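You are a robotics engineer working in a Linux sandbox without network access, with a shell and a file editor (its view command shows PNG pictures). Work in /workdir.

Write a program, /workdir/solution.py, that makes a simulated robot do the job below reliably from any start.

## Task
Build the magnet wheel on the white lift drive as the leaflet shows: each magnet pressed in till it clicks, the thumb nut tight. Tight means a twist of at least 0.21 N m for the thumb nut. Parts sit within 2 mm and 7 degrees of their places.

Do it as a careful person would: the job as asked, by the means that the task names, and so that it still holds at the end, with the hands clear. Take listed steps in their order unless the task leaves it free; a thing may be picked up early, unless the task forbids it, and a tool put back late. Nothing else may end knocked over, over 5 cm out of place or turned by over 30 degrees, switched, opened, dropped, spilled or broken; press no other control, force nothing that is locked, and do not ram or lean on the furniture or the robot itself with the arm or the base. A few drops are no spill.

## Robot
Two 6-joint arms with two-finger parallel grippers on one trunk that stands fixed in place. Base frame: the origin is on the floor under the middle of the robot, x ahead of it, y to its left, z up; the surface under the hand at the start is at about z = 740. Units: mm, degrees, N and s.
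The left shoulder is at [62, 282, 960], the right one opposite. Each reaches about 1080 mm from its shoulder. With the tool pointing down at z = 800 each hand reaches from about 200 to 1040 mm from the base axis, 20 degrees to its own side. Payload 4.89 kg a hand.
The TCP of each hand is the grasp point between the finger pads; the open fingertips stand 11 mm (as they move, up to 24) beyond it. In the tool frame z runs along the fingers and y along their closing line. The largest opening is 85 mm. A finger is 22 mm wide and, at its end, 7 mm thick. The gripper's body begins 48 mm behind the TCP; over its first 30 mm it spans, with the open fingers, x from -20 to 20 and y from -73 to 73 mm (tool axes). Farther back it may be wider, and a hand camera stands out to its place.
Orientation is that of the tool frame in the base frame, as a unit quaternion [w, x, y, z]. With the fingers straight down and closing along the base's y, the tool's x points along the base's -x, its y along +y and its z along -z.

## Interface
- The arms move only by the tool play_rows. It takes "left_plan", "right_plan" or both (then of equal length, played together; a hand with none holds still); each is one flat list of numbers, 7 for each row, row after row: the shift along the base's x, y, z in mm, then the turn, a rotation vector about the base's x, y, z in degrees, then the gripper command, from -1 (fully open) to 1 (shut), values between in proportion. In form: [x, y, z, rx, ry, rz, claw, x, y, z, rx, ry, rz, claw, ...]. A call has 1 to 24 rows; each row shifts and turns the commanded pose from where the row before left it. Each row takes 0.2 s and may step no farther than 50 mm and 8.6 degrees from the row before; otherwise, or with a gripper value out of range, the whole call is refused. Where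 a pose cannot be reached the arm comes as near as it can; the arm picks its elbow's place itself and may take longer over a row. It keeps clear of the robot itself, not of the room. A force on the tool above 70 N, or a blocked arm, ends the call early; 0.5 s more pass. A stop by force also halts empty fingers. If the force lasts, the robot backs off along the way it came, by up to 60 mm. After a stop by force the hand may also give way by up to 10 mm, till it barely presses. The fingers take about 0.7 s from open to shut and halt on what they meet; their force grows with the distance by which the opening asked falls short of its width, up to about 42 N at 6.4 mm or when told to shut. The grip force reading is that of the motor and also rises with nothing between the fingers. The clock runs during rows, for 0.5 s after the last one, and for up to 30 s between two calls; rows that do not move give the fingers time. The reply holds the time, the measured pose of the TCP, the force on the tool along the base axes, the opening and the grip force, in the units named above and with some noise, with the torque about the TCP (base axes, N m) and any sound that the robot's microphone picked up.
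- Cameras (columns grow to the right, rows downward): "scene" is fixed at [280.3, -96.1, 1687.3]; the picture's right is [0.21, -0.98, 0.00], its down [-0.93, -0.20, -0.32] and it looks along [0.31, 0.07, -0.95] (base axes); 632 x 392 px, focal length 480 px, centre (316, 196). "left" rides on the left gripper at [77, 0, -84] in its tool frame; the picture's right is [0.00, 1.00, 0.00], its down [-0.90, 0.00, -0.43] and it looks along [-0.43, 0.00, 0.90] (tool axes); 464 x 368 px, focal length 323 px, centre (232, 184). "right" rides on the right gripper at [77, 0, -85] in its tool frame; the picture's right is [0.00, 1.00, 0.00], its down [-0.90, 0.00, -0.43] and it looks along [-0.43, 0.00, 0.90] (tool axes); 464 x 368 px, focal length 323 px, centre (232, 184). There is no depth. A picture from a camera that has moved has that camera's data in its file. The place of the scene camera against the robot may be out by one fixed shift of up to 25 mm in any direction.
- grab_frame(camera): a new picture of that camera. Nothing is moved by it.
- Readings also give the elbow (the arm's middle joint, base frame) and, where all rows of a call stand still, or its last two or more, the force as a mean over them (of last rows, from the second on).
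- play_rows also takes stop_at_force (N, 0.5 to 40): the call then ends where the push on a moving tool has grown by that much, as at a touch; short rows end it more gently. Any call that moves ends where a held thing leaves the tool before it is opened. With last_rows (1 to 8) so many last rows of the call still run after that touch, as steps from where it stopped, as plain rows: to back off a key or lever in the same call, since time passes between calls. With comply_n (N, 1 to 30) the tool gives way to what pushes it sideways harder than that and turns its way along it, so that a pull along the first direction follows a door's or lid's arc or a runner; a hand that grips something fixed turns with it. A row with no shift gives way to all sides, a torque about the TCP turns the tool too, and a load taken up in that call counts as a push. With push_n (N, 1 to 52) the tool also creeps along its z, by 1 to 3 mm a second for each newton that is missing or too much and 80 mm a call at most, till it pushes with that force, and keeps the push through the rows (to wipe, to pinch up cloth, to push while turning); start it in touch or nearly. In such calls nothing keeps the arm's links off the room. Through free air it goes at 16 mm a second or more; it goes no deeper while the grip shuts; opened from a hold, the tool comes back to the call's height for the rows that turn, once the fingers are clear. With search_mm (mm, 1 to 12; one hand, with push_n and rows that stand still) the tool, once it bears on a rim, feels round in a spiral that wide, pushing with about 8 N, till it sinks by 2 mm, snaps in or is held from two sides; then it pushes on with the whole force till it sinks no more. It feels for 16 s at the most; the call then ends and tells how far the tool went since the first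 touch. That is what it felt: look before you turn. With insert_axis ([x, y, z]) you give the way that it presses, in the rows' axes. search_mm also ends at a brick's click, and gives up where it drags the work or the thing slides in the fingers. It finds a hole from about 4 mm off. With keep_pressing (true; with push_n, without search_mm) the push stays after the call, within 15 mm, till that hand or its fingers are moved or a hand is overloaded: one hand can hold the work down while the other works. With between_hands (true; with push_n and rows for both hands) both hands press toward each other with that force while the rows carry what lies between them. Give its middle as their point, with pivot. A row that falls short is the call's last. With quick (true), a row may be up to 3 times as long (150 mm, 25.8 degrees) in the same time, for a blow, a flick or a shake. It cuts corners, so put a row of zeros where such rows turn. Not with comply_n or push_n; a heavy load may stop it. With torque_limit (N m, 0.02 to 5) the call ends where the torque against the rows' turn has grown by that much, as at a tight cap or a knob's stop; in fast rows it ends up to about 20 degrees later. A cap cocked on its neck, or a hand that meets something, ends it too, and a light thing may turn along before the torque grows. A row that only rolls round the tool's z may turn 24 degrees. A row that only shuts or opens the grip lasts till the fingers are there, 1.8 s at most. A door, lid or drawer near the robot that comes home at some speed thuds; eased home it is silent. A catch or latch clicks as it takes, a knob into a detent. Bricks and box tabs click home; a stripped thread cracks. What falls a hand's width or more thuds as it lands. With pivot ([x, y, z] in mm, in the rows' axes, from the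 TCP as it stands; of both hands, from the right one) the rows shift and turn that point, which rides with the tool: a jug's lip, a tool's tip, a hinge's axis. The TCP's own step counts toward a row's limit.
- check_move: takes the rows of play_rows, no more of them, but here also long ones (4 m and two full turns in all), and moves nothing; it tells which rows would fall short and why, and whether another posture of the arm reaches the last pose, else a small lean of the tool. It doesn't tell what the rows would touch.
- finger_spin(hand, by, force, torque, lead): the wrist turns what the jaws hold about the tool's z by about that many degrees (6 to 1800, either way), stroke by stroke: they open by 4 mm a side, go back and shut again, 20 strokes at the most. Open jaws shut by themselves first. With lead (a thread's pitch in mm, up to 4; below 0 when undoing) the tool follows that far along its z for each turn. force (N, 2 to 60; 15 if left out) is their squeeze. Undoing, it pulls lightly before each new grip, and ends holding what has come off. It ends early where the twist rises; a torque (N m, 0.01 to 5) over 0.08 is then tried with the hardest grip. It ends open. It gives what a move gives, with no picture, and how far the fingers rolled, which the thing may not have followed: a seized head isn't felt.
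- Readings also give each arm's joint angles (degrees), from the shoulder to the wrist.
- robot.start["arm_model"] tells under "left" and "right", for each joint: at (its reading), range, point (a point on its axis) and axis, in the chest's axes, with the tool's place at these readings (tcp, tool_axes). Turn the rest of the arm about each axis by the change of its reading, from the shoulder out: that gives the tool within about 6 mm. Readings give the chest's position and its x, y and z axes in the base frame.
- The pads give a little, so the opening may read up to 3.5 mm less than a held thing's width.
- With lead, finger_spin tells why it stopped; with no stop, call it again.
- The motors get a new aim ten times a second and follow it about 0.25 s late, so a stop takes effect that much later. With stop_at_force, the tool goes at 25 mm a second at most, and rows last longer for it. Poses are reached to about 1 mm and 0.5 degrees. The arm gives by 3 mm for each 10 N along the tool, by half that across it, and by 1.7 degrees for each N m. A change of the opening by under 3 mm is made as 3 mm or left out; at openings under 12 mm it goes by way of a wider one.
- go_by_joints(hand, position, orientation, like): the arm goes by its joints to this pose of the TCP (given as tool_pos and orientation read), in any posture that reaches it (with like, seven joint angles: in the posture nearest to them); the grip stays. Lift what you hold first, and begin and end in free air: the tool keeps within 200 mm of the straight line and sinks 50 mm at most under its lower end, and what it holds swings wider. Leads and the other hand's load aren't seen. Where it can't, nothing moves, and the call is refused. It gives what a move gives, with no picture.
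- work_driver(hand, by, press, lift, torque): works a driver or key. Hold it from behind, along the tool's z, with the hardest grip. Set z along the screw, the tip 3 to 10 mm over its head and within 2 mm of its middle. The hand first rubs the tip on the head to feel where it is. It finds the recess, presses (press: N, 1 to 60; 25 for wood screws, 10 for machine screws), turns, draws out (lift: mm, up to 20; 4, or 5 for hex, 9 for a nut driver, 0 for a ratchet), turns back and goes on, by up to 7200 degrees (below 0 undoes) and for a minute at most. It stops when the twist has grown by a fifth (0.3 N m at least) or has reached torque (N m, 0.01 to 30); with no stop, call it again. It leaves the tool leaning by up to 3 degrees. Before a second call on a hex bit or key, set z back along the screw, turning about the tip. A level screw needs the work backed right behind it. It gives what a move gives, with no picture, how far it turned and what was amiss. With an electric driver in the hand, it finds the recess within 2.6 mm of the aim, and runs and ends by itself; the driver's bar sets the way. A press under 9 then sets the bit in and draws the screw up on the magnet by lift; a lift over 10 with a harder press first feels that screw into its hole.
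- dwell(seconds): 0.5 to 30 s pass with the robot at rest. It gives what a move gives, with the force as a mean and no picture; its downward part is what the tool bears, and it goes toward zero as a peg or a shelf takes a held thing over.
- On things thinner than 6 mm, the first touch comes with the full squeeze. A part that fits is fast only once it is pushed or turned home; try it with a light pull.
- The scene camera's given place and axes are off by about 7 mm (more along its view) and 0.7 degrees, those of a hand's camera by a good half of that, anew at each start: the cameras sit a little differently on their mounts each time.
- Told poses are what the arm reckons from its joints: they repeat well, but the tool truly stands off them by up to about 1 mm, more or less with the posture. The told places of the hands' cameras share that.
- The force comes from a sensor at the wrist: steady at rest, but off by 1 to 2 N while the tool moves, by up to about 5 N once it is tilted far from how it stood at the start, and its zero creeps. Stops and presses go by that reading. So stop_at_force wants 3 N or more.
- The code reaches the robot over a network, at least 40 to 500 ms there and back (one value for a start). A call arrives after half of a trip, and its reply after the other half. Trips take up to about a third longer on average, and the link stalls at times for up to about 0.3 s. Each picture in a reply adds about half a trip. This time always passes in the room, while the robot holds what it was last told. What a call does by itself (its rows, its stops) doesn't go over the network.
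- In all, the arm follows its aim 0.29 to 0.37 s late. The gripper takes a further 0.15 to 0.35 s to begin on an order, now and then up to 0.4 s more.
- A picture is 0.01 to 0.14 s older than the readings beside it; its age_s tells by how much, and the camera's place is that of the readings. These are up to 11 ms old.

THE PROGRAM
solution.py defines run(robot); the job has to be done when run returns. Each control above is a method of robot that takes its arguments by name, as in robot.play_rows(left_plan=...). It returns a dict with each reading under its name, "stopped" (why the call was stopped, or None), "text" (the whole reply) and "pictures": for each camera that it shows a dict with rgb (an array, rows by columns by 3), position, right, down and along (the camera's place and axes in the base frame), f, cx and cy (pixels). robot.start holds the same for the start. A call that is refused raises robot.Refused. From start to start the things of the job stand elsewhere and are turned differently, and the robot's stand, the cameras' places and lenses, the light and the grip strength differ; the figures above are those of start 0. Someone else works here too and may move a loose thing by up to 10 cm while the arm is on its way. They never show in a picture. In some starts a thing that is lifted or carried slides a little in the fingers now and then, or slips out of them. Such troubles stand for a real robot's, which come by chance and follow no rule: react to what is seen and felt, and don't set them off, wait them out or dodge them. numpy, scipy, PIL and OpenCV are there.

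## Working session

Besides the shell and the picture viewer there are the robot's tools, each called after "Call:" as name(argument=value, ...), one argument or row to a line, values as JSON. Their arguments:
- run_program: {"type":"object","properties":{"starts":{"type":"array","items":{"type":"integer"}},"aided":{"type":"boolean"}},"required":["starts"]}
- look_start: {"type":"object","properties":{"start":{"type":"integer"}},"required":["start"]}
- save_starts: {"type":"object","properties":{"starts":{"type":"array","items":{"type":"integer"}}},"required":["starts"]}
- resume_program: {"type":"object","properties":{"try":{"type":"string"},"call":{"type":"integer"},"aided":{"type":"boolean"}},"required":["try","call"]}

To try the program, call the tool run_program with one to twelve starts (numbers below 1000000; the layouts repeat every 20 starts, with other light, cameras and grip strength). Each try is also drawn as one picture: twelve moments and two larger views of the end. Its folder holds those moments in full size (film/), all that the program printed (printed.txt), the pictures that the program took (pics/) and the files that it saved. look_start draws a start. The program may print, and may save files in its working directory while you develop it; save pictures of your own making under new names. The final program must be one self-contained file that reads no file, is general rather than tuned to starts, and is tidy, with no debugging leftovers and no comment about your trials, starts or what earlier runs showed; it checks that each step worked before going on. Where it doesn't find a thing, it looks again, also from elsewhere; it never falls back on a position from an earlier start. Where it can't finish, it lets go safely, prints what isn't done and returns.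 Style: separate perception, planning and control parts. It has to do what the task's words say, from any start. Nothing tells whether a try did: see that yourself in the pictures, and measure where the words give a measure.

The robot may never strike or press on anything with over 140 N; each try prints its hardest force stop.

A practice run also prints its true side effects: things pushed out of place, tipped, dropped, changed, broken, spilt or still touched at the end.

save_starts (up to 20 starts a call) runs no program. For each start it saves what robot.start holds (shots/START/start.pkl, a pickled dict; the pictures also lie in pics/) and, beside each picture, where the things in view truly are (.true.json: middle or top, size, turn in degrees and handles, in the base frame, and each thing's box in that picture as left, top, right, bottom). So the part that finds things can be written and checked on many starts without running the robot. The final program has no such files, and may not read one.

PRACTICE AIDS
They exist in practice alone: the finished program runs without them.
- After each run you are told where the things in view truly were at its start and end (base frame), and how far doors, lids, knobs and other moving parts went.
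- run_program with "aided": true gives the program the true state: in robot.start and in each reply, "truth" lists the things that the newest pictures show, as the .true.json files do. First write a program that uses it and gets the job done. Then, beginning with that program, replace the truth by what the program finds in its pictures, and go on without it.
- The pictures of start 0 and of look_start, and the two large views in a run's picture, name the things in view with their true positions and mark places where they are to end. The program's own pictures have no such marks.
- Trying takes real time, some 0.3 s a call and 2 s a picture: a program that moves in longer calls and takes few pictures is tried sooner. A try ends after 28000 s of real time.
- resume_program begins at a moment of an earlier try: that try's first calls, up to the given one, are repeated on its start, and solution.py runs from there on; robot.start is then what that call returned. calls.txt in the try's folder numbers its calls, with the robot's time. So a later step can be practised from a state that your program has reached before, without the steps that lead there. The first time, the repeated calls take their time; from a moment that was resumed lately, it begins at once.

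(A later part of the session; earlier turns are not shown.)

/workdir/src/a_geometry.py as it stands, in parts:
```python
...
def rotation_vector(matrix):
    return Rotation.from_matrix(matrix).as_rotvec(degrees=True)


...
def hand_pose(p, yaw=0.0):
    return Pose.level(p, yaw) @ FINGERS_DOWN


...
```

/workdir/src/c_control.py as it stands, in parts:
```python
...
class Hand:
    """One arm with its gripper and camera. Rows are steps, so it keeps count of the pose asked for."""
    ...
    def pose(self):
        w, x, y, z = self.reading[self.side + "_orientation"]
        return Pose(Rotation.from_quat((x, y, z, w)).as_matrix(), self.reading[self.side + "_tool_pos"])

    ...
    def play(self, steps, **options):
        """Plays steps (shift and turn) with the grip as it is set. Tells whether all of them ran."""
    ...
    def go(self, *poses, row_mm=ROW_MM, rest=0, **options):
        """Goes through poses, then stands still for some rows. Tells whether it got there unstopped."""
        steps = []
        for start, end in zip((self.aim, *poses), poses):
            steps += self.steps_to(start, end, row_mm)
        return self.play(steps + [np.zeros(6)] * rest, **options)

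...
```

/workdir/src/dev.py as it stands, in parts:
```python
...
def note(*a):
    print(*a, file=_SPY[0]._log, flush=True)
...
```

View /workdir/w/m1.png

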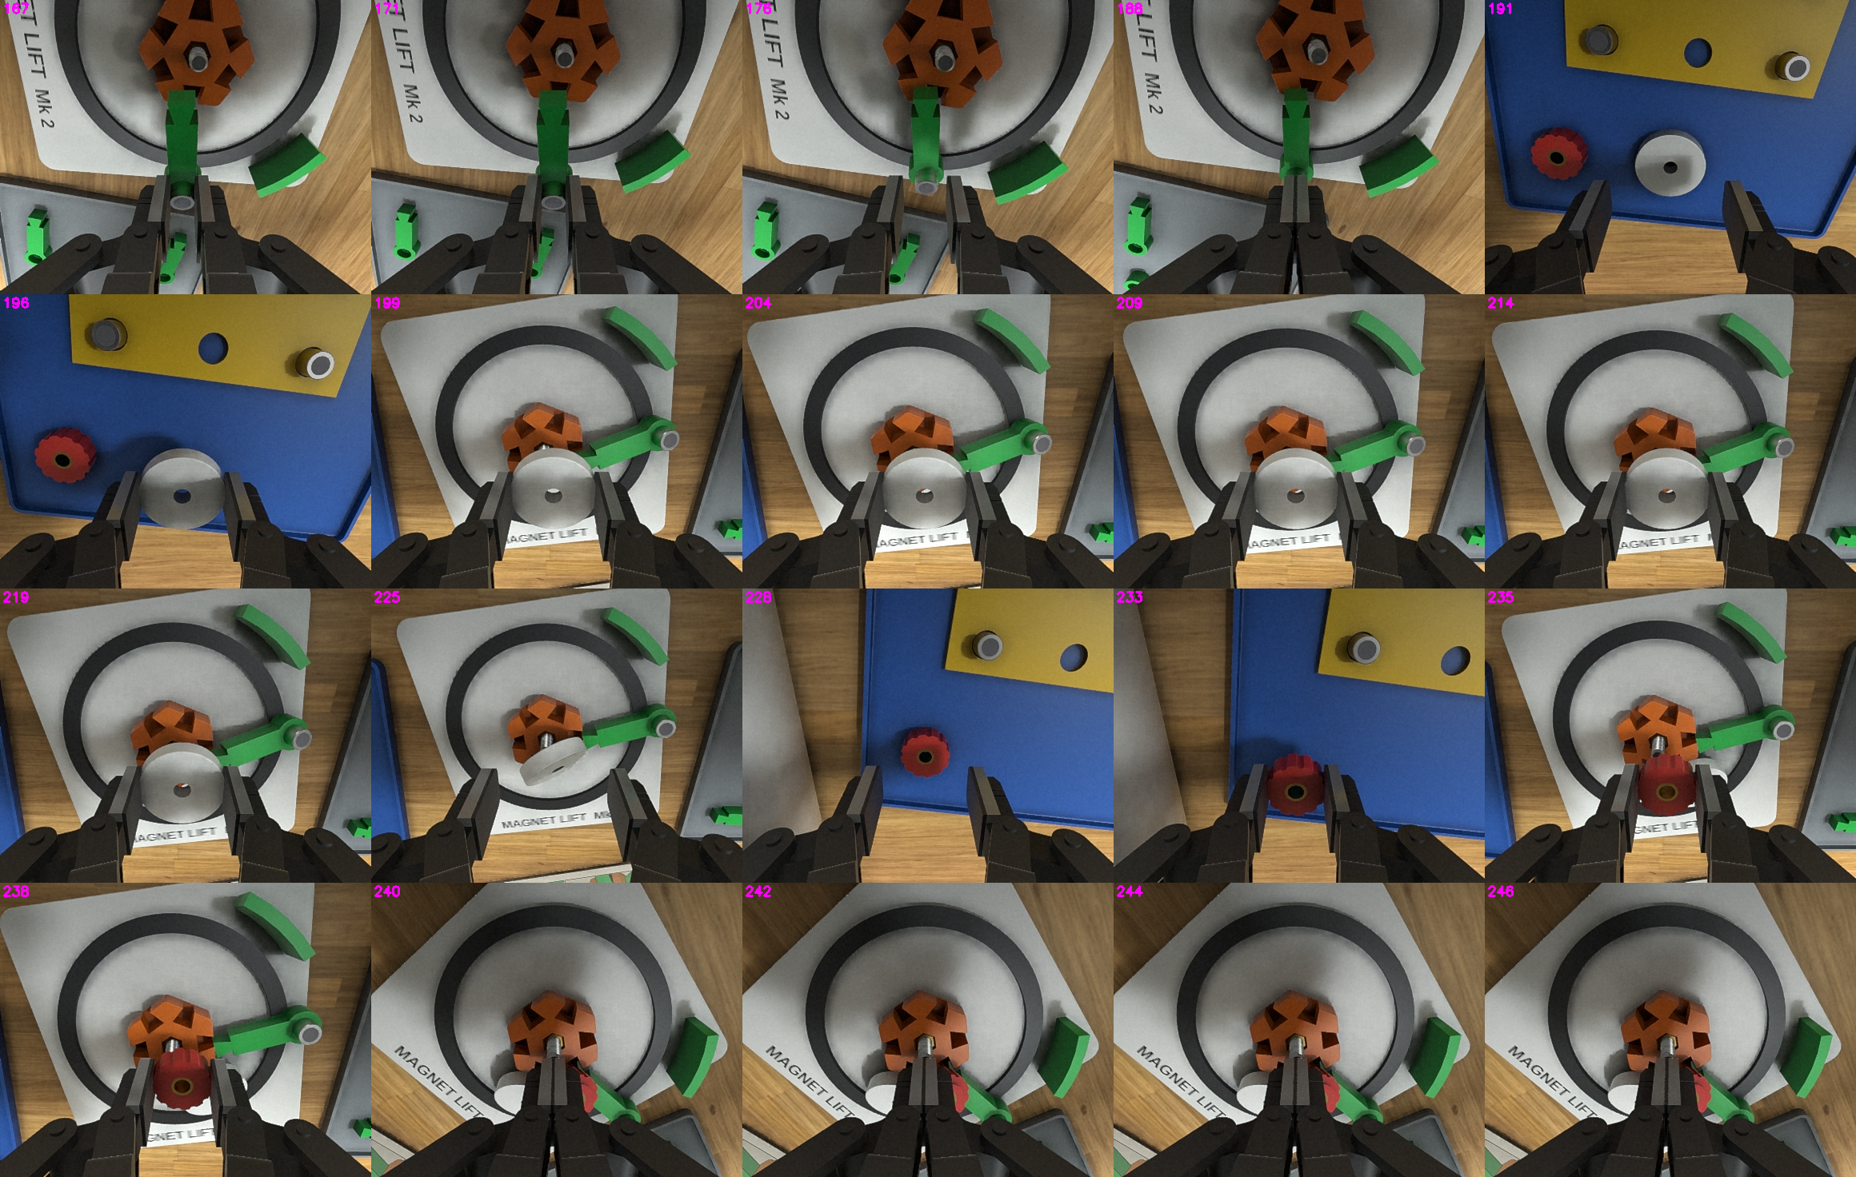

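```bash
cd /workdir; grep -n "TRIAL\|search" runs/009_start0/log.txt | cut -c1-200 | head -50; ls runs/00[5-8]*/ | grep -v pkl | head -50; grep -n "0\.2\b\|0\.25\|0\.3\b" runs/00[5-7]*/solution.py | tail -20 | cut -c1-220
```

```text
76:TRIAL (0, 0) before (0.62,-0.24,13.47|0.13 t0.3) after (0.37,-0.56,3.21|0.29 t0.4) True [ 0.1 -0.4  1.6]
83:TRIAL (0, 0.8) before (0.35,1.22,14.12|-0.14 t0.1) after (0.68,1.36,12.22|-0.14 t0.1) True [0.1 0.2 1.5]
84:#68 153.9 play l n3 {'push_n': 10, 'search_mm': 2} [559.4, 61.9, 812.9] y96.9 t1.9 F[3.1, 0.3, 8.8] M[-0.16, -0.06, 0.06] w13.9 g41.9 the left tool went since the first touch: [-1.6, 2.1, -0.5]
85:  search (2.90,2.90,11.65|-2.25 t0.7) ['the left tool went since the first touch: [-1.6, 2.1, -0.5]']
92:TRIAL (0, -0.8) before (0.73,-1.11,13.94|0.85 t0.1) after (0.69,-1.40,3.44|0.85 t0.1) True [ 0.5 -0.1  1.1]
99:TRIAL (-0.7, 0) before (-0.50,-0.11,13.63|0.17 t0.4) after (-0.50,-0.11,11.73|0.17 t0.4) True [0.1 0.  2.5]
100:#77 171.4 play l n3 {'push_n': 10, 'search_mm': 2} [565.2, 60.1, 802.2] y97.5 t0.3 F[0.3, 0.4, 2.2] M[-0.04, 0.11, 0.0] w13.9 g41.7 the left tool went since the first touch: [1.3, 1.2, -10.8] | st
101:  search (1.89,-1.24,0.08|-0.06 t1.9) ['the left tool went since the first touch: [1.3, 1.2, -10.8]', 'stopped in row 3 (left hand): it sank and bears again, or is held from two sides; the command
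108:TRIAL (0.8, 0) before (0.34,1.03,14.23|-0.23 t0.5) after (0.54,1.00,13.03|-0.23 t0.5) True [0.1 0.1 1.4]
109:#82 180.5 play l n3 {'push_n': 10, 'search_mm': 2} [564.1, 59.0, 802.3] y97.7 t0.3 F[0.3, 0.2, 2.9] M[0.01, 0.11, 0.01] w13.9 g41.3 the left tool went since the first touch: [0.6, -0.9, -11.9] | s
110:  search (-0.56,0.02,1.08|0.51 t0.1) ['the left tool went since the first touch: [0.6, -0.9, -11.9]', 'stopped in row 3 (left hand): it sank and bears again, or is held from two sides; the command
117:TRIAL (0, 1.4) before (-0.88,1.15,13.86|0.36 t0.1) after (-0.93,0.86,12.86|0.36 t0.1) True [ 0.4 -0.1  1.9]
118:#87 191.6 play l n3 {'push_n': 10, 'search_mm': 2} [563.0, 59.6, 802.1] y100.1 t0.5 F[0.6, -0.3, 2.2] M[0.0, 0.11, 0.01] w13.9 g42.0 the left tool went since the first touch: [1.8, 1.5, -12.1] | s
119:  search (0.25,-1.31,0.65|0.11 t0.3) ['the left tool went since the first touch: [1.8, 1.5, -12.1]', 'stopped in row 3 (left hand): it sank and bears again, or is held from two sides; the commande
126:TRIAL (0, -1.4) before (0.84,-1.80,14.20|0.05 t0.2) after (0.60,-2.31,12.13|0.05 t0.3) True [0.1 0.  2.2]
127:#92 203.8 play l n3 {'push_n': 10, 'search_mm': 2} [562.4, 59.6, 802.0] y100.3 t0.7 F[0.6, -0.1, 3.3] M[0.0, 0.06, 0.03] w13.9 g41.8 the left tool went since the first touch: [0.3, -0.5, -11.9] | 
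128:  search (0.21,-2.12,0.11|-0.84 t0.3) ['the left tool went since the first touch: [0.3, -0.5, -11.9]', 'stopped in row 3 (left hand): it sank and bears again, or is held from two sides; the comman
135:TRIAL (-1.2, 0) before (-1.04,-0.37,14.12|-0.45 t0.1) after (-0.67,-0.52,12.36|-0.45 t0.1) True [ 0.2 -0.5  1.3]
136:#97 215.9 play l n3 {'push_n': 10, 'search_mm': 2} [565.7, 57.8, 801.7] y97.9 t1.2 F[0.8, -0.7, 1.7] M[0.1, 0.16, 0.02] w13.9 g41.7 the left tool went since the first touch: [1.7, -0.2, -11.8] | s
137:  search (-0.89,-2.06,-0.01|-0.86 t0.6) ['the left tool went since the first touch: [1.7, -0.2, -11.8]', 'stopped in row 3 (left hand): it sank and bears again, or is held from two sides; the comm
144:TRIAL (1.5, 0) before (1.11,0.15,14.31|-0.47 t0.4) after (1.70,-0.56,11.51|-0.47 t0.4) True [ 1.1 -0.3  1.9]
145:#102 225.6 play l n3 {'push_n': 10, 'search_mm': 2} [564.0, 58.3, 801.8] y99.3 t1.2 F[0.7, 0.0, 2.6] M[-0.08, 0.04, 0.04] w13.9 g41.8 the left tool went since the first touch: [0.4, -0.9, -11.3] |
146:  search (0.84,-0.82,0.01|-0.47 t0.4) ['the left tool went since the first touch: [0.4, -0.9, -11.3]', 'stopped in row 3 (left hand): it sank and bears again, or is held from two sides; the comman
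153:TRIAL (0, 0) before (0.37,-0.33,14.25|-0.34 t0.3) after (0.12,-0.51,0.20|-0.26 t0.4) False [1.  0.2 3.4]
160:TRIAL (-0.4, 0.4) before (-0.28,0.27,12.98|0.03 t0.1) after (-0.52,0.11,11.68|0.03 t0.1) True [ 0.9 -0.3  1.9]
161:#111 251.7 play l n3 {'push_n': 10, 'search_mm': 2} [562.4, 57.0, 801.9] y101.6 t1.3 F[1.1, 0.3, 2.4] M[0.01, 0.2, 0.04] w13.9 g41.7 the left tool went since the first touch: [0.9, 0.7, -12.1] | s
162:  search (0.38,-0.70,-0.57|-0.29 t0.8) ['the left tool went since the first touch: [0.9, 0.7, -12.1]', 'stopped in row 3 (left hand): it sank and bears again, or is held from two sides; the comman
169:TRIAL (0.4, -0.4) before (0.97,-1.61,14.24|-0.18 t0.2) after (1.32,-1.87,-0.61|-0.18 t0.4) False [0.3 0.2 3.8]
176:TRIAL (0, 0) before (0.34,-0.31,13.93|0.06 t0.2) after (0.37,-0.77,-0.95|0.06 t0.4) False [0.  0.  6.1]
199:TRIAL (0, 0) before (0.17,-0.39,10.43|-0.18 t0.3) after (0.01,-0.54,3.63|-0.18 t0.4) True [-0.1  0.8  1.2]
206:TRIAL (0, 0.8) before (0.19,0.92,10.63|0.04 t0.2) after (0.25,0.83,3.13|0.04 t0.1) True [-0.5  0.5  0.6]
213:TRIAL (0, -0.8) before (1.24,-0.92,11.88|0.10 t0.2) after (2.06,-0.86,8.18|0.19 t0.2) True [-0.4  4.1  0.6]
214:#145 320.2 play r n3 {'push_n': 10, 'search_mm': 2} [558.2, 82.2, 811.3] y99.0 t1.8 F[4.4, 4.0, 7.0] M[0.13, -0.27, 0.2] w12.7 g41.7 the right tool went since the first touch: [-1.8, -2.0, -3.5]
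215:  search (0.55,0.83,3.15|-0.87 t1.0) ['the right tool went since the first touch: [-1.8, -2.0, -3.5]']
222:TRIAL (-0.8, 0) before (-0.84,-0.31,11.31|-0.17 t0.4) after (-0.77,-0.23,8.40|-0.33 t0.4) True [-0.4  0.8  0.6]
223:#150 342.5 play r n3 {'push_n': 10, 'search_mm': 2} [558.3, 79.8, 810.9] y99.0 t2.8 F[3.4, 8.5, 7.4] M[0.1, -0.24, 0.15] w13.2 g42.2 the right tool went since the first touch: [-0.4, -0.1, -4.1]
224:  search (-0.42,-0.43,2.60|-1.55 t0.2) ['the right tool went since the first touch: [-0.4, -0.1, -4.1]']
231:TRIAL (0.8, 0) before (0.40,0.37,11.54|-0.77 t0.5) after (0.61,0.63,6.63|-0.77 t0.6) True [-0.4  0.6  0.3]
232:#155 354.7 play r n3 {'push_n': 10, 'search_mm': 2} [557.2, 79.4, 811.6] y100.7 t2.8 F[-0.8, -0.7, 1.0] M[-0.14, -0.02, -0.04] w13.2 g41.6 the right tool went since the first touch: [1.5, -0.3, -1
233:  search (0.27,-1.17,3.21|-0.76 t1.0) ['the right tool went since the first touch: [1.5, -0.3, -1.2]', 'stopped in row 3 (right hand): it sank and bears again, or is held from two sides; the comma
240:TRIAL (0, 1.5) before (-0.33,1.83,10.26|-0.26 t0.3) after (0.18,1.45,6.16|-0.26 t0.4) True [-0.5  0.8  0.2]
241:#160 377.1 play r n3 {'push_n': 10, 'search_mm': 2} [553.8, 80.1, 810.8] y99.8 t3.0 F[0.4, -3.2, 8.0] M[-0.11, -0.04, 0.18] w12.7 g41.5 the right tool went since the first touch: [-1.5, 0.5, -1.5]
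242:  search (1.25,2.81,2.56|-0.83 t0.3) ['the right tool went since the first touch: [-1.5, 0.5, -1.5]']
249:TRIAL (-1.5, 0) before (-0.58,0.44,11.15|-0.07 t0.2) after (-0.43,0.33,10.15|-0.07 t0.3) True [-0.3  0.9  0.5]
250:#165 399.2 play r n3 {'push_n': 10, 'search_mm': 2} [557.9, 79.6, 812.6] y99.3 t3.7 F[-4.7, 1.1, 8.8] M[-0.08, 0.07, -0.02] w13.9 g41.8 the right tool went since the first touch: [0.7, 3.0, -4.2]
251:  search (2.74,-1.09,4.22|-2.02 t0.7) ['the right tool went since the first touch: [0.7, 3.0, -4.2]']
258:TRIAL (1.5, 0) before (0.64,0.16,10.63|0.12 t0.1) after (1.30,0.03,4.42|0.13 t0.2) True [-0.7  0.4  0.8]
265:TRIAL (0, 0) before (-0.34,0.50,11.61|-0.02 t0.5) after (0.05,0.31,4.72|-0.02 t0.4) True [-0.7  0.5  0.8]
306:TRIAL (0, 0) before (-0.10,-0.30,21.96|0.00 t0.2) after (-0.40,-0.30,18.96|0.00 t0.2) True [-0.3  0.4  0. ]
307:#202 470.8 play r n3 {'push_n': 10, 'search_mm': 2} [567.6, 17.1, 829.5] y-0.9 t0.6 F[1.9, -0.3, 7.4] M[-0.13, -0.13, 0.02] w42.0 g41.8 the right tool went since the first touch: [-1.6, -1.5, -0.1
runs/005_start0/:
calls.txt
film
film.png
pics
printed.txt
solution.py

runs/006_start0/:
calls.txt
film
film.png
pics
printed.txt
solution.py

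runs/007_start0/:
calls.txt
film
film.png
log.txt
pics
printed.txt
solution.py

runs/008_start0/:
calls.txt
film
film.png
log.txt
pics
printed.txt
solution.py
runs/007_start0/solution.py:131:    return (hue > 85) & (hue < 170) & (saturation > 0.3)
runs/007_start0/solution.py:143:    return (saturation < 0.3) & (value > 0.25)
runs/007_start0/solution.py:236:        return self.camera.p + rays * (z - self.camera.p[2]) / np.minimum(rays[:, 2:], -0.3)
runs/007_start0/solution.py:287:    due = ((strip < 0.3) | (strip > reach + 2)) & view.in_frame(pixels, reach + 2)
runs/007_start0/solution.py:298:    offset = steps[best[1]] + np.clip(0.25 * (before[best] - after[best]) / curvature, -0.5, 0.5)
runs/007_start0/solution.py:329:        step, scale = np.zeros(len(free)), max(0.3, reach / 4 - 0.2)
runs/007_start0/solution.py:337:    return x, float(matched / max(due, 0.25 * len(outline) * len(views)))
runs/007_start0/solution.py:396:    while len(poses) < limit and best.max() > 0.3:
runs/007_start0/solution.py:514:        shift *= np.where(np.abs(shift) > 1.5, 1.0, 0.25)
runs/007_start0/solution.py:515:        turn *= np.where(np.abs(turn) > 1.0, 1.0, 0.25)
```

```bash
cd /workdir; cat shots/3/pics/*scene*.true.json 2>/dev/null | head -c 2500 || ls shots/3; ls shots/3 shots/3/*
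```

```text
{"time_s": 0.0, "things": [{"name": "lift drive", "centre": [631.0, 67.0, 772.0], "size": [172.0, 184.0, 65.0], "yaw": -98.0, "tilt": 0, "foot_top_z": [740.0, 805.0], "box": [241, 181, 345, 256]}, {"name": "wheel hub", "centre": [708.0, -131.0, 751.0], "size": [50.0, 58.0, 15.0], "yaw": -82.0, "tilt": 0, "foot_top_z": [744.0, 759.0], "box": [296, 163, 316, 179]}, {"name": "wheel arm", "centre": [593.0, 362.0, 750.0], "size": [63.0, 21.0, 12.0], "yaw": -86.0, "tilt": 0, "foot_top_z": [744.0, 756.0], "box": [221, 294, 245, 321]}, {"name": "wheel arm", "centre": [593.0, 258.0, 750.0], "size": [63.0, 21.0, 12.0], "yaw": 84.0, "tilt": 0, "foot_top_z": [744.0, 756.0], "box": [251, 263, 275, 286]}, {"name": "wheel arm", "centre": [655.0, 362.0, 750.0], "size": [63.0, 21.0, 12.0], "yaw": -96.0, "tilt": 0, "foot_top_z": [744.0, 756.0], "box": [193, 284, 220, 309]}, {"name": "wheel arm", "centre": [655.0, 258.0, 750.0], "size": [63.0, 21.0, 12.0], "yaw": 95.0, "tilt": 0, "foot_top_z": [744.0, 756.0], "box": [227, 253, 248, 276]}, {"name": "wheel arm", "centre": [717.0, 362.0, 750.0], "size": [63.0, 21.0, 12.0], "yaw": -82.0, "tilt": 0, "foot_top_z": [744.0, 756.0], "box": [171, 273, 194, 299]}, {"name": "wheel arm", "centre": [717.0, 258.0, 750.0], "size": [63.0, 21.0, 12.0], "yaw": 88.0, "tilt": 0, "foot_top_z": [744.0, 756.0], "box": [202, 244, 226, 266]}, {"name": "clamp disc", "centre": [700.0, -207.0, 749.0], "size": [44.0, 42.0, 10.0], "yaw": -96.0, "tilt": 0, "foot_top_z": [744.0, 754.0], "box": [314, 154, 330, 166]}, {"name": "pot magnet", "centre": [593.0, -138.0, 751.0], "size": [13.0, 13.0, 15.0], "yaw": 84.0, "tilt": 0, "foot_top_z": [744.0, 759.0], "box": [344, 177, 349, 184]}, {"name": "pot magnet", "centre": [587.0, -188.0, 751.0], "size": [13.0, 13.0,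 15.0], "yaw": 84.0, "tilt": 0, "foot_top_z": [744.0, 759.0]}, {"name": "pot magnet", "centre": [582.0, -238.0, 751.0], "size": [13.0, 13.0, 15.0], "yaw": 84.0, "tilt": 0, "foot_top_z": [744.0, 759.0]}, {"name": "pot magnet", "centre": [638.0, -144.0, 751.0], "size": [13.0, 13.0, 15.0], "yaw": 84.0, "tilt": 0, "foot_top_z": [744.0, 759.0]}, {"name": "pot magnet", "centre": [633.0, -193.0, 751.0], "size": [13.0, 13.0, 15.0], "yaw": 84.0, "tilt": 0, "foot_top_z": [744.0, 759.0]}, {"name": "pot magnet", "centre": [627.0, -243.0, 751.0], "size": [13.0, 13.0, 15.0], "yaw": 84.0, "tilt": 0, "foot_top_z": [744.0, 759.0]}, {"name": "thumb nut", "centre": [692.0, -274.0, 751.0], "size": [30.0, 30.0, 14.0], "yaw":shots/3/start.pkl

shots/3:
pics
start.pkl

shots/3/pics:
000_left.json
000_left.png
000_left.true.json
000_right.json
000_right.png
000_right.true.json
000_scene.json
000_scene.png
000_scene.true.json
```

```bash
cd /workdir/src; cat > x3.py <<'E'
def run(robot):
    L=Hand(robot,'left'); L.take_stock=lambda:None
    L.go(hand_pose((600,60,900),60),rest=2)
    def show(tag):
        e=L.pose.p-L.aim.p; note(tag,'aim',L.aim.p,'err',e,rotation_vector(L.pose.R@L.aim.R.T))
    S=lambda *a: np.array(a,float)
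    Z=np.zeros(6)
    show('0')
    for k in range(10):
        L.play([S(.2,0,0,0,0,0),Z]); show('A')
    for k in range(12):
        L.play([S(.2,0,4,0,0,0),S(0,0,-2,0,0,0),S(0,0,-2,0,0,0),Z]); show('B')
    for k in range(12):
        L.play([S(0,-.2,4,0,0,0),S(0,0,-2,0,0,0),S(0,0,-2,0,0,0),Z]); show('C')
    for k in range(10):
        L.play([S(0,0,4,0,0,.2),S(0,0,-2,0,0,0),S(0,0,-2,0,0,0),Z]); show('D')
    for k in range(10):
        L.play([S(0,0,-1,0,0,0),Z]); show('E')
    for k in range(8):
        L.play([S(0,0,10,0,0,0),S(0,0,-5,0,0,0),S(0,0,-5,0,0,0),Z]); show('F')
    for k in range(6):
        L.play([Z]*5); show('G')
E
cat > ../w/b.sh <<'E'
#!/bin/bash
cd /workdir/src; cat a_geometry.py b_perception.py c_control.py "$@" > ../solution.py; python3 -m py_compile ../solution.py
E
chmod +x ../w/b.sh; ../w/b.sh x3.py dev.py
```

```text
(no output)
```

Call:
run_program(
  starts=[0],
)

```text
start 0: the program ran to its end; ended at 97 s after 69 calls; force stops 0; side effects: none; picture: runs/010_start0/film.png
truly, at the start (base frame, mm): lift drive middle [576.0, 21.0, 772.0], turned 98.0 degrees; wheel hub middle [664.0, -174.0, 751.0], turned -83.0 degrees; wheel arm middle [543.0, 312.0, 750.0], turned -86.0 degrees; wheel arm middle [543.0, 208.0, 750.0], turned 84.0 degrees; wheel arm middle [605.0, 312.0, 750.0], turned -96.0 degrees; wheel arm middle [605.0, 208.0, 750.0], turned 95.0 degrees; wheel arm middle [667.0, 312.0, 750.0], turned -82.0 degrees; wheel arm middle [667.0, 208.0, 750.0], turned 88.0 degrees; clamp disc middle [655.0, -250.0, 749.0], turned -97.0 degrees; pot magnet middle [548.0, -180.0, 751.0], turned 83.0 degrees; pot magnet middle [542.0, -230.0, 751.0], turned 83.0 degrees; pot magnet middle [536.0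, -279.0, 751.0], turned 83.0 degrees; pot magnet middle [594.0, -186.0, 751.0], turned 83.0 degrees; pot magnet middle [588.0, -235.0, 751.0], turned 83.0 degrees; pot magnet middle [582.0, -285.0, 751.0], turned 83.0 degrees; thumb nut middle [646.0, -317.0, 751.0], turned 83.0 degrees
truly, at the end (base frame, mm): lift drive middle [576.0, 21.0, 772.0], turned 98.0 degrees; wheel hub middle [664.0, -174.0, 751.0], turned -83.0 degrees; wheel arm middle [543.0, 312.0, 750.0], turned -86.0 degrees; wheel arm middle [543.0, 208.0, 750.0], turned 84.0 degrees; wheel arm middle [605.0, 312.0, 750.0], turned -96.0 degrees; wheel arm middle [605.0, 208.0, 750.0], turned 95.0 degrees; wheel arm middle [667.0, 312.0, 750.0], turned -82.0 degrees; wheel arm middle [667.0, 208.0, 750.0], turned 88.0 degrees; clamp disc middle [655.0, -250.0, 749.0], turned -97.0 degrees; pot magnet middle [548.0, -180.0, 751.0], turned 83.0 degrees; pot magnet middle [542.0, -230.0, 751.0], turned 83.0 degrees; pot magnet middle [536.0, -279.0, 751.0], turned 83.0 degrees; pot magnet middle [594.0, -186.0, 751.0], turned 83.0 degrees; pot magnet middle [588.0, -235.0, 751.0], turned 83.0 degrees; pot magnet middle [582.0, -285.0, 751.0], turned 83.0 degrees; thumb nut middle [646.0, -317.0, 751.0], turned 83.0 degrees
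```

```bash
cd /workdir; grep -v "^#" runs/010*/log.txt
```

```text
0 aim [600.  60. 900.] err [-0.8 -0.9 -0.4] [ 0.21 -0.14 -0.1 ]
A aim [600.2  60.  900. ] err [-0.9 -0.7 -0.3] [ 0.06 -0.1  -0.25]
A aim [600.4  60.  900. ] err [ 0.1 -0.7 -0. ] [ 0.06 -0.1  -0.25]
A aim [600.6  60.  900. ] err [-0.2 -0.7 -0. ] [ 0.06 -0.1  -0.25]
A aim [600.8  60.  900. ] err [-0.4 -0.7 -0. ] [ 0.06 -0.1  -0.25]
A aim [601.  60. 900.] err [-0.6 -0.7 -0. ] [ 0.06 -0.1  -0.25]
A aim [601.2  60.  900. ] err [-0.7 -0.7 -0. ] [ 0.06 -0.1  -0.25]
A aim [601.4  60.  900. ] err [ 0.2 -0.3 -0.1] [ 0.06 -0.1  -0.25]
A aim [601.6  60.  900. ] err [-0.1 -0.3 -0.1] [ 0.06 -0.1  -0.25]
A aim [601.8  60.  900. ] err [-0.3 -0.3 -0.1] [ 0.06 -0.1  -0.25]
A aim [602.  60. 900.] err [-0.5 -0.3 -0.1] [ 0.06 -0.1  -0.25]
B aim [602.2  60.  900. ] err [-0.6 -0.4 -0.1] [ 0.06 -0.1  -0.25]
B aim [602.4  60.  900. ] err [ 0.2 -0.1 -0.2] [ 0.06 -0.1  -0.25]
B aim [602.6  60.  900. ] err [-0.1 -0.1 -0.3] [ 0.06 -0.1  -0.25]
B aim [602.8  60.  900. ] err [-0.4 -0.1  0.2] [ 0.06 -0.1  -0.25]
B aim [603.  60. 900.] err [-0.2 -0.9 -0.5] [ 0.06 -0.1  -0.25]
B aim [603.2  60.  900. ] err [-0.5 -1.  -0.7] [ 0.06 -0.1  -0.25]
B aim [603.4  60.  900. ] err [ 0.1 -0.6  0.1] [ 0.06 -0.1  -0.25]
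B aim [603.6  60.  900. ] err [-0.1 -0.6 -0.2] [ 0.06 -0.1  -0.25]
B aim [603.8  60.  900. ] err [-0.4 -0.6 -0.4] [ 0.06 -0.1  -0.25]
B aim [604.  60. 900.] err [-0.6 -0.6 -0.4] [ 0.06 -0.1  -0.25]
B aim [604.2  60.  900. ] err [-0.2 -0.5 -0.3] [ 0.06 -0.1  -0.25]
B aim [604.4  60.  900. ] err [-0.5 -0.5 -0.4] [ 0.06 -0.1  -0.25]
C aim [604.4  59.8 900. ] err [-0.5 -1.1 -0. ] [ 0.06 -0.1  -0.25]
C aim [604.4  59.6 900. ] err [-0.6 -0.9 -0.2] [ 0.06 -0.1  -0.25]
C aim [604.4  59.4 900. ] err [ 0.3 -0.3 -0.2] [ 0.06 -0.1  -0.25]
C aim [604.4  59.2 900. ] err [ 0.2 -0.1 -0.4] [ 0.06 -0.1  -0.25]
C aim [604.4  59.  900. ] err [-0.2 -0.9 -0.1] [ 0.06 -0.1  -0.25]
C aim [604.4  58.8 900. ] err [-0.3 -0.6 -0.3] [ 0.06 -0.1  -0.25]
C aim [604.4  58.6 900. ] err [-0.4 -0.4 -0.5] [ 0.06 -0.1  -0.25]
C aim [604.4  58.4 900. ] err [-0.5 -0.2 -0.4] [ 0.06 -0.1  -0.25]
C aim [604.4  58.2 900. ] err [-0.5  0.  -0.5] [ 0.06 -0.1  -0.25]
C aim [604.4  58.  900. ] err [-0.4 -0.9 -0.7] [ 0.06 -0.1  -0.25]
C aim [604.4  57.8 900. ] err [-0.7 -0.6  0.3] [ 0.06 -0.1  -0.25]
C aim [604.4  57.6 900. ] err [ 0.2 -0.2  0.2] [ 0.06 -0.1  -0.25]
D aim [604.4  57.6 900. ] err [-0.  -0.2  0.1] [ 0.16 -0.04  0.06]
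D aim [604.4  57.6 900. ] err [-0.2 -0.2 -0. ] [ 0.16 -0.04 -0.14]
D aim [604.4  57.6 900. ] err [-0.3  0.1 -0.1] [ 0.16 -0.04 -0.34]
D aim [604.4  57.6 900. ] err [-0.4  0.1 -0.2] [ 0.16 -0.04 -0.03]
D aim [604.4  57.6 900. ] err [-0.5  0.  -0. ] [ 0.16 -0.04 -0.23]
D aim [604.4  57.6 900. ] err [ 0.1 -0.7 -0.1] [ 0.16 -0.04  0.14]
D aim [604.4  57.6 900. ] err [-0.  -0.7 -0.2] [ 0.16 -0.04 -0.06]
D aim [604.4  57.6 900. ] err [-0.  -0.7 -0.3] [ 0.16 -0.04 -0.26]
D aim [604.4  57.6 900. ] err [-0.2 -0.7 -0.2] [ 0.06 -0.1  -0.05]
D aim [604.4  57.6 900. ] err [-0.4 -0.7 -0.1] [ 0.06 -0.1  -0.25]
E aim [604.4  57.6 899. ] err [-0.6 -0.7 -0.1] [ 0.06 -0.1  -0.25]
E aim [604.4  57.6 898. ] err [-0.5 -0.8 -0.2] [ 0.06 -0.1  -0.25]
E aim [604.4  57.6 897. ] err [-0.6 -0.6 -0.4] [ 0.06 -0.1  -0.25]
E aim [604.4  57.6 896. ] err [-0.6 -0.7 -0.4] [ 0.06 -0.1  -0.25]
E aim [604.4  57.6 895. ] err [-0.6 -0.8 -0.3] [ 0.06 -0.1  -0.25]
E aim [604.4  57.6 894. ] err [-0.7 -0.8 -0.5] [ 0.06 -0.1  -0.25]
E aim [604.4  57.6 893. ] err [-0.8 -0.7 -0.4] [ 0.06 -0.1  -0.25]
E aim [604.4  57.6 892. ] err [-0.8 -0.7 -0.6] [ 0.06 -0.1  -0.25]
E aim [604.4  57.6 891. ] err [-0.6 -0.8 -0.4] [ 0.06 -0.1  -0.25]
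E aim [604.4  57.6 890. ] err [-0.6 -0.9 -0.5] [ 0.06 -0.1  -0.25]
F aim [604.4  57.6 890. ] err [-0.6 -1.  -0.2] [ 0.1   0.06 -0.25]
F aim [604.4  57.6 890. ] err [-0.4 -1.1 -0.3] [ 0.1   0.06 -0.25]
F aim [604.4  57.6 890. ] err [-0.7  0.   0.1] [ 0.06 -0.1  -0.25]
F aim [604.4  57.6 890. ] err [-0.5 -0.4 -0. ] [ 0.1   0.06 -0.25]
F aim [604.4  57.6 890. ] err [-0.4 -0.4  0.1] [ 0.1   0.06 -0.25]
F aim [604.4  57.6 890. ] err [-0.3 -0.5  0.1] [ 0.1   0.06 -0.25]
F aim [604.4  57.6 890. ] err [-0.3 -0.6 -0.5] [ 0.1   0.06 -0.25]
F aim [604.4  57.6 890. ] err [-0.2 -0.7 -0.1] [ 0.1   0.06 -0.25]
G aim [604.4  57.6 890. ] err [-0.2 -0.7 -0. ] [ 0.06 -0.1  -0.25]
G aim [604.4  57.6 890. ] err [-0.2 -0.7 -0. ] [ 0.06 -0.1  -0.25]
G aim [604.4  57.6 890. ] err [-0.2 -0.7 -0. ] [ 0.06 -0.1  -0.25]
G aim [604.4  57.6 890. ] err [-0.2 -0.7 -0. ] [ 0.06 -0.1  -0.25]
G aim [604.4  57.6 890. ] err [-0.2 -0.7 -0. ] [ 0.06 -0.1  -0.25]
G aim [604.4  57.6 890. ] err [-0.2 -0.7 -0. ] [ 0.06 -0.1  -0.25]
```

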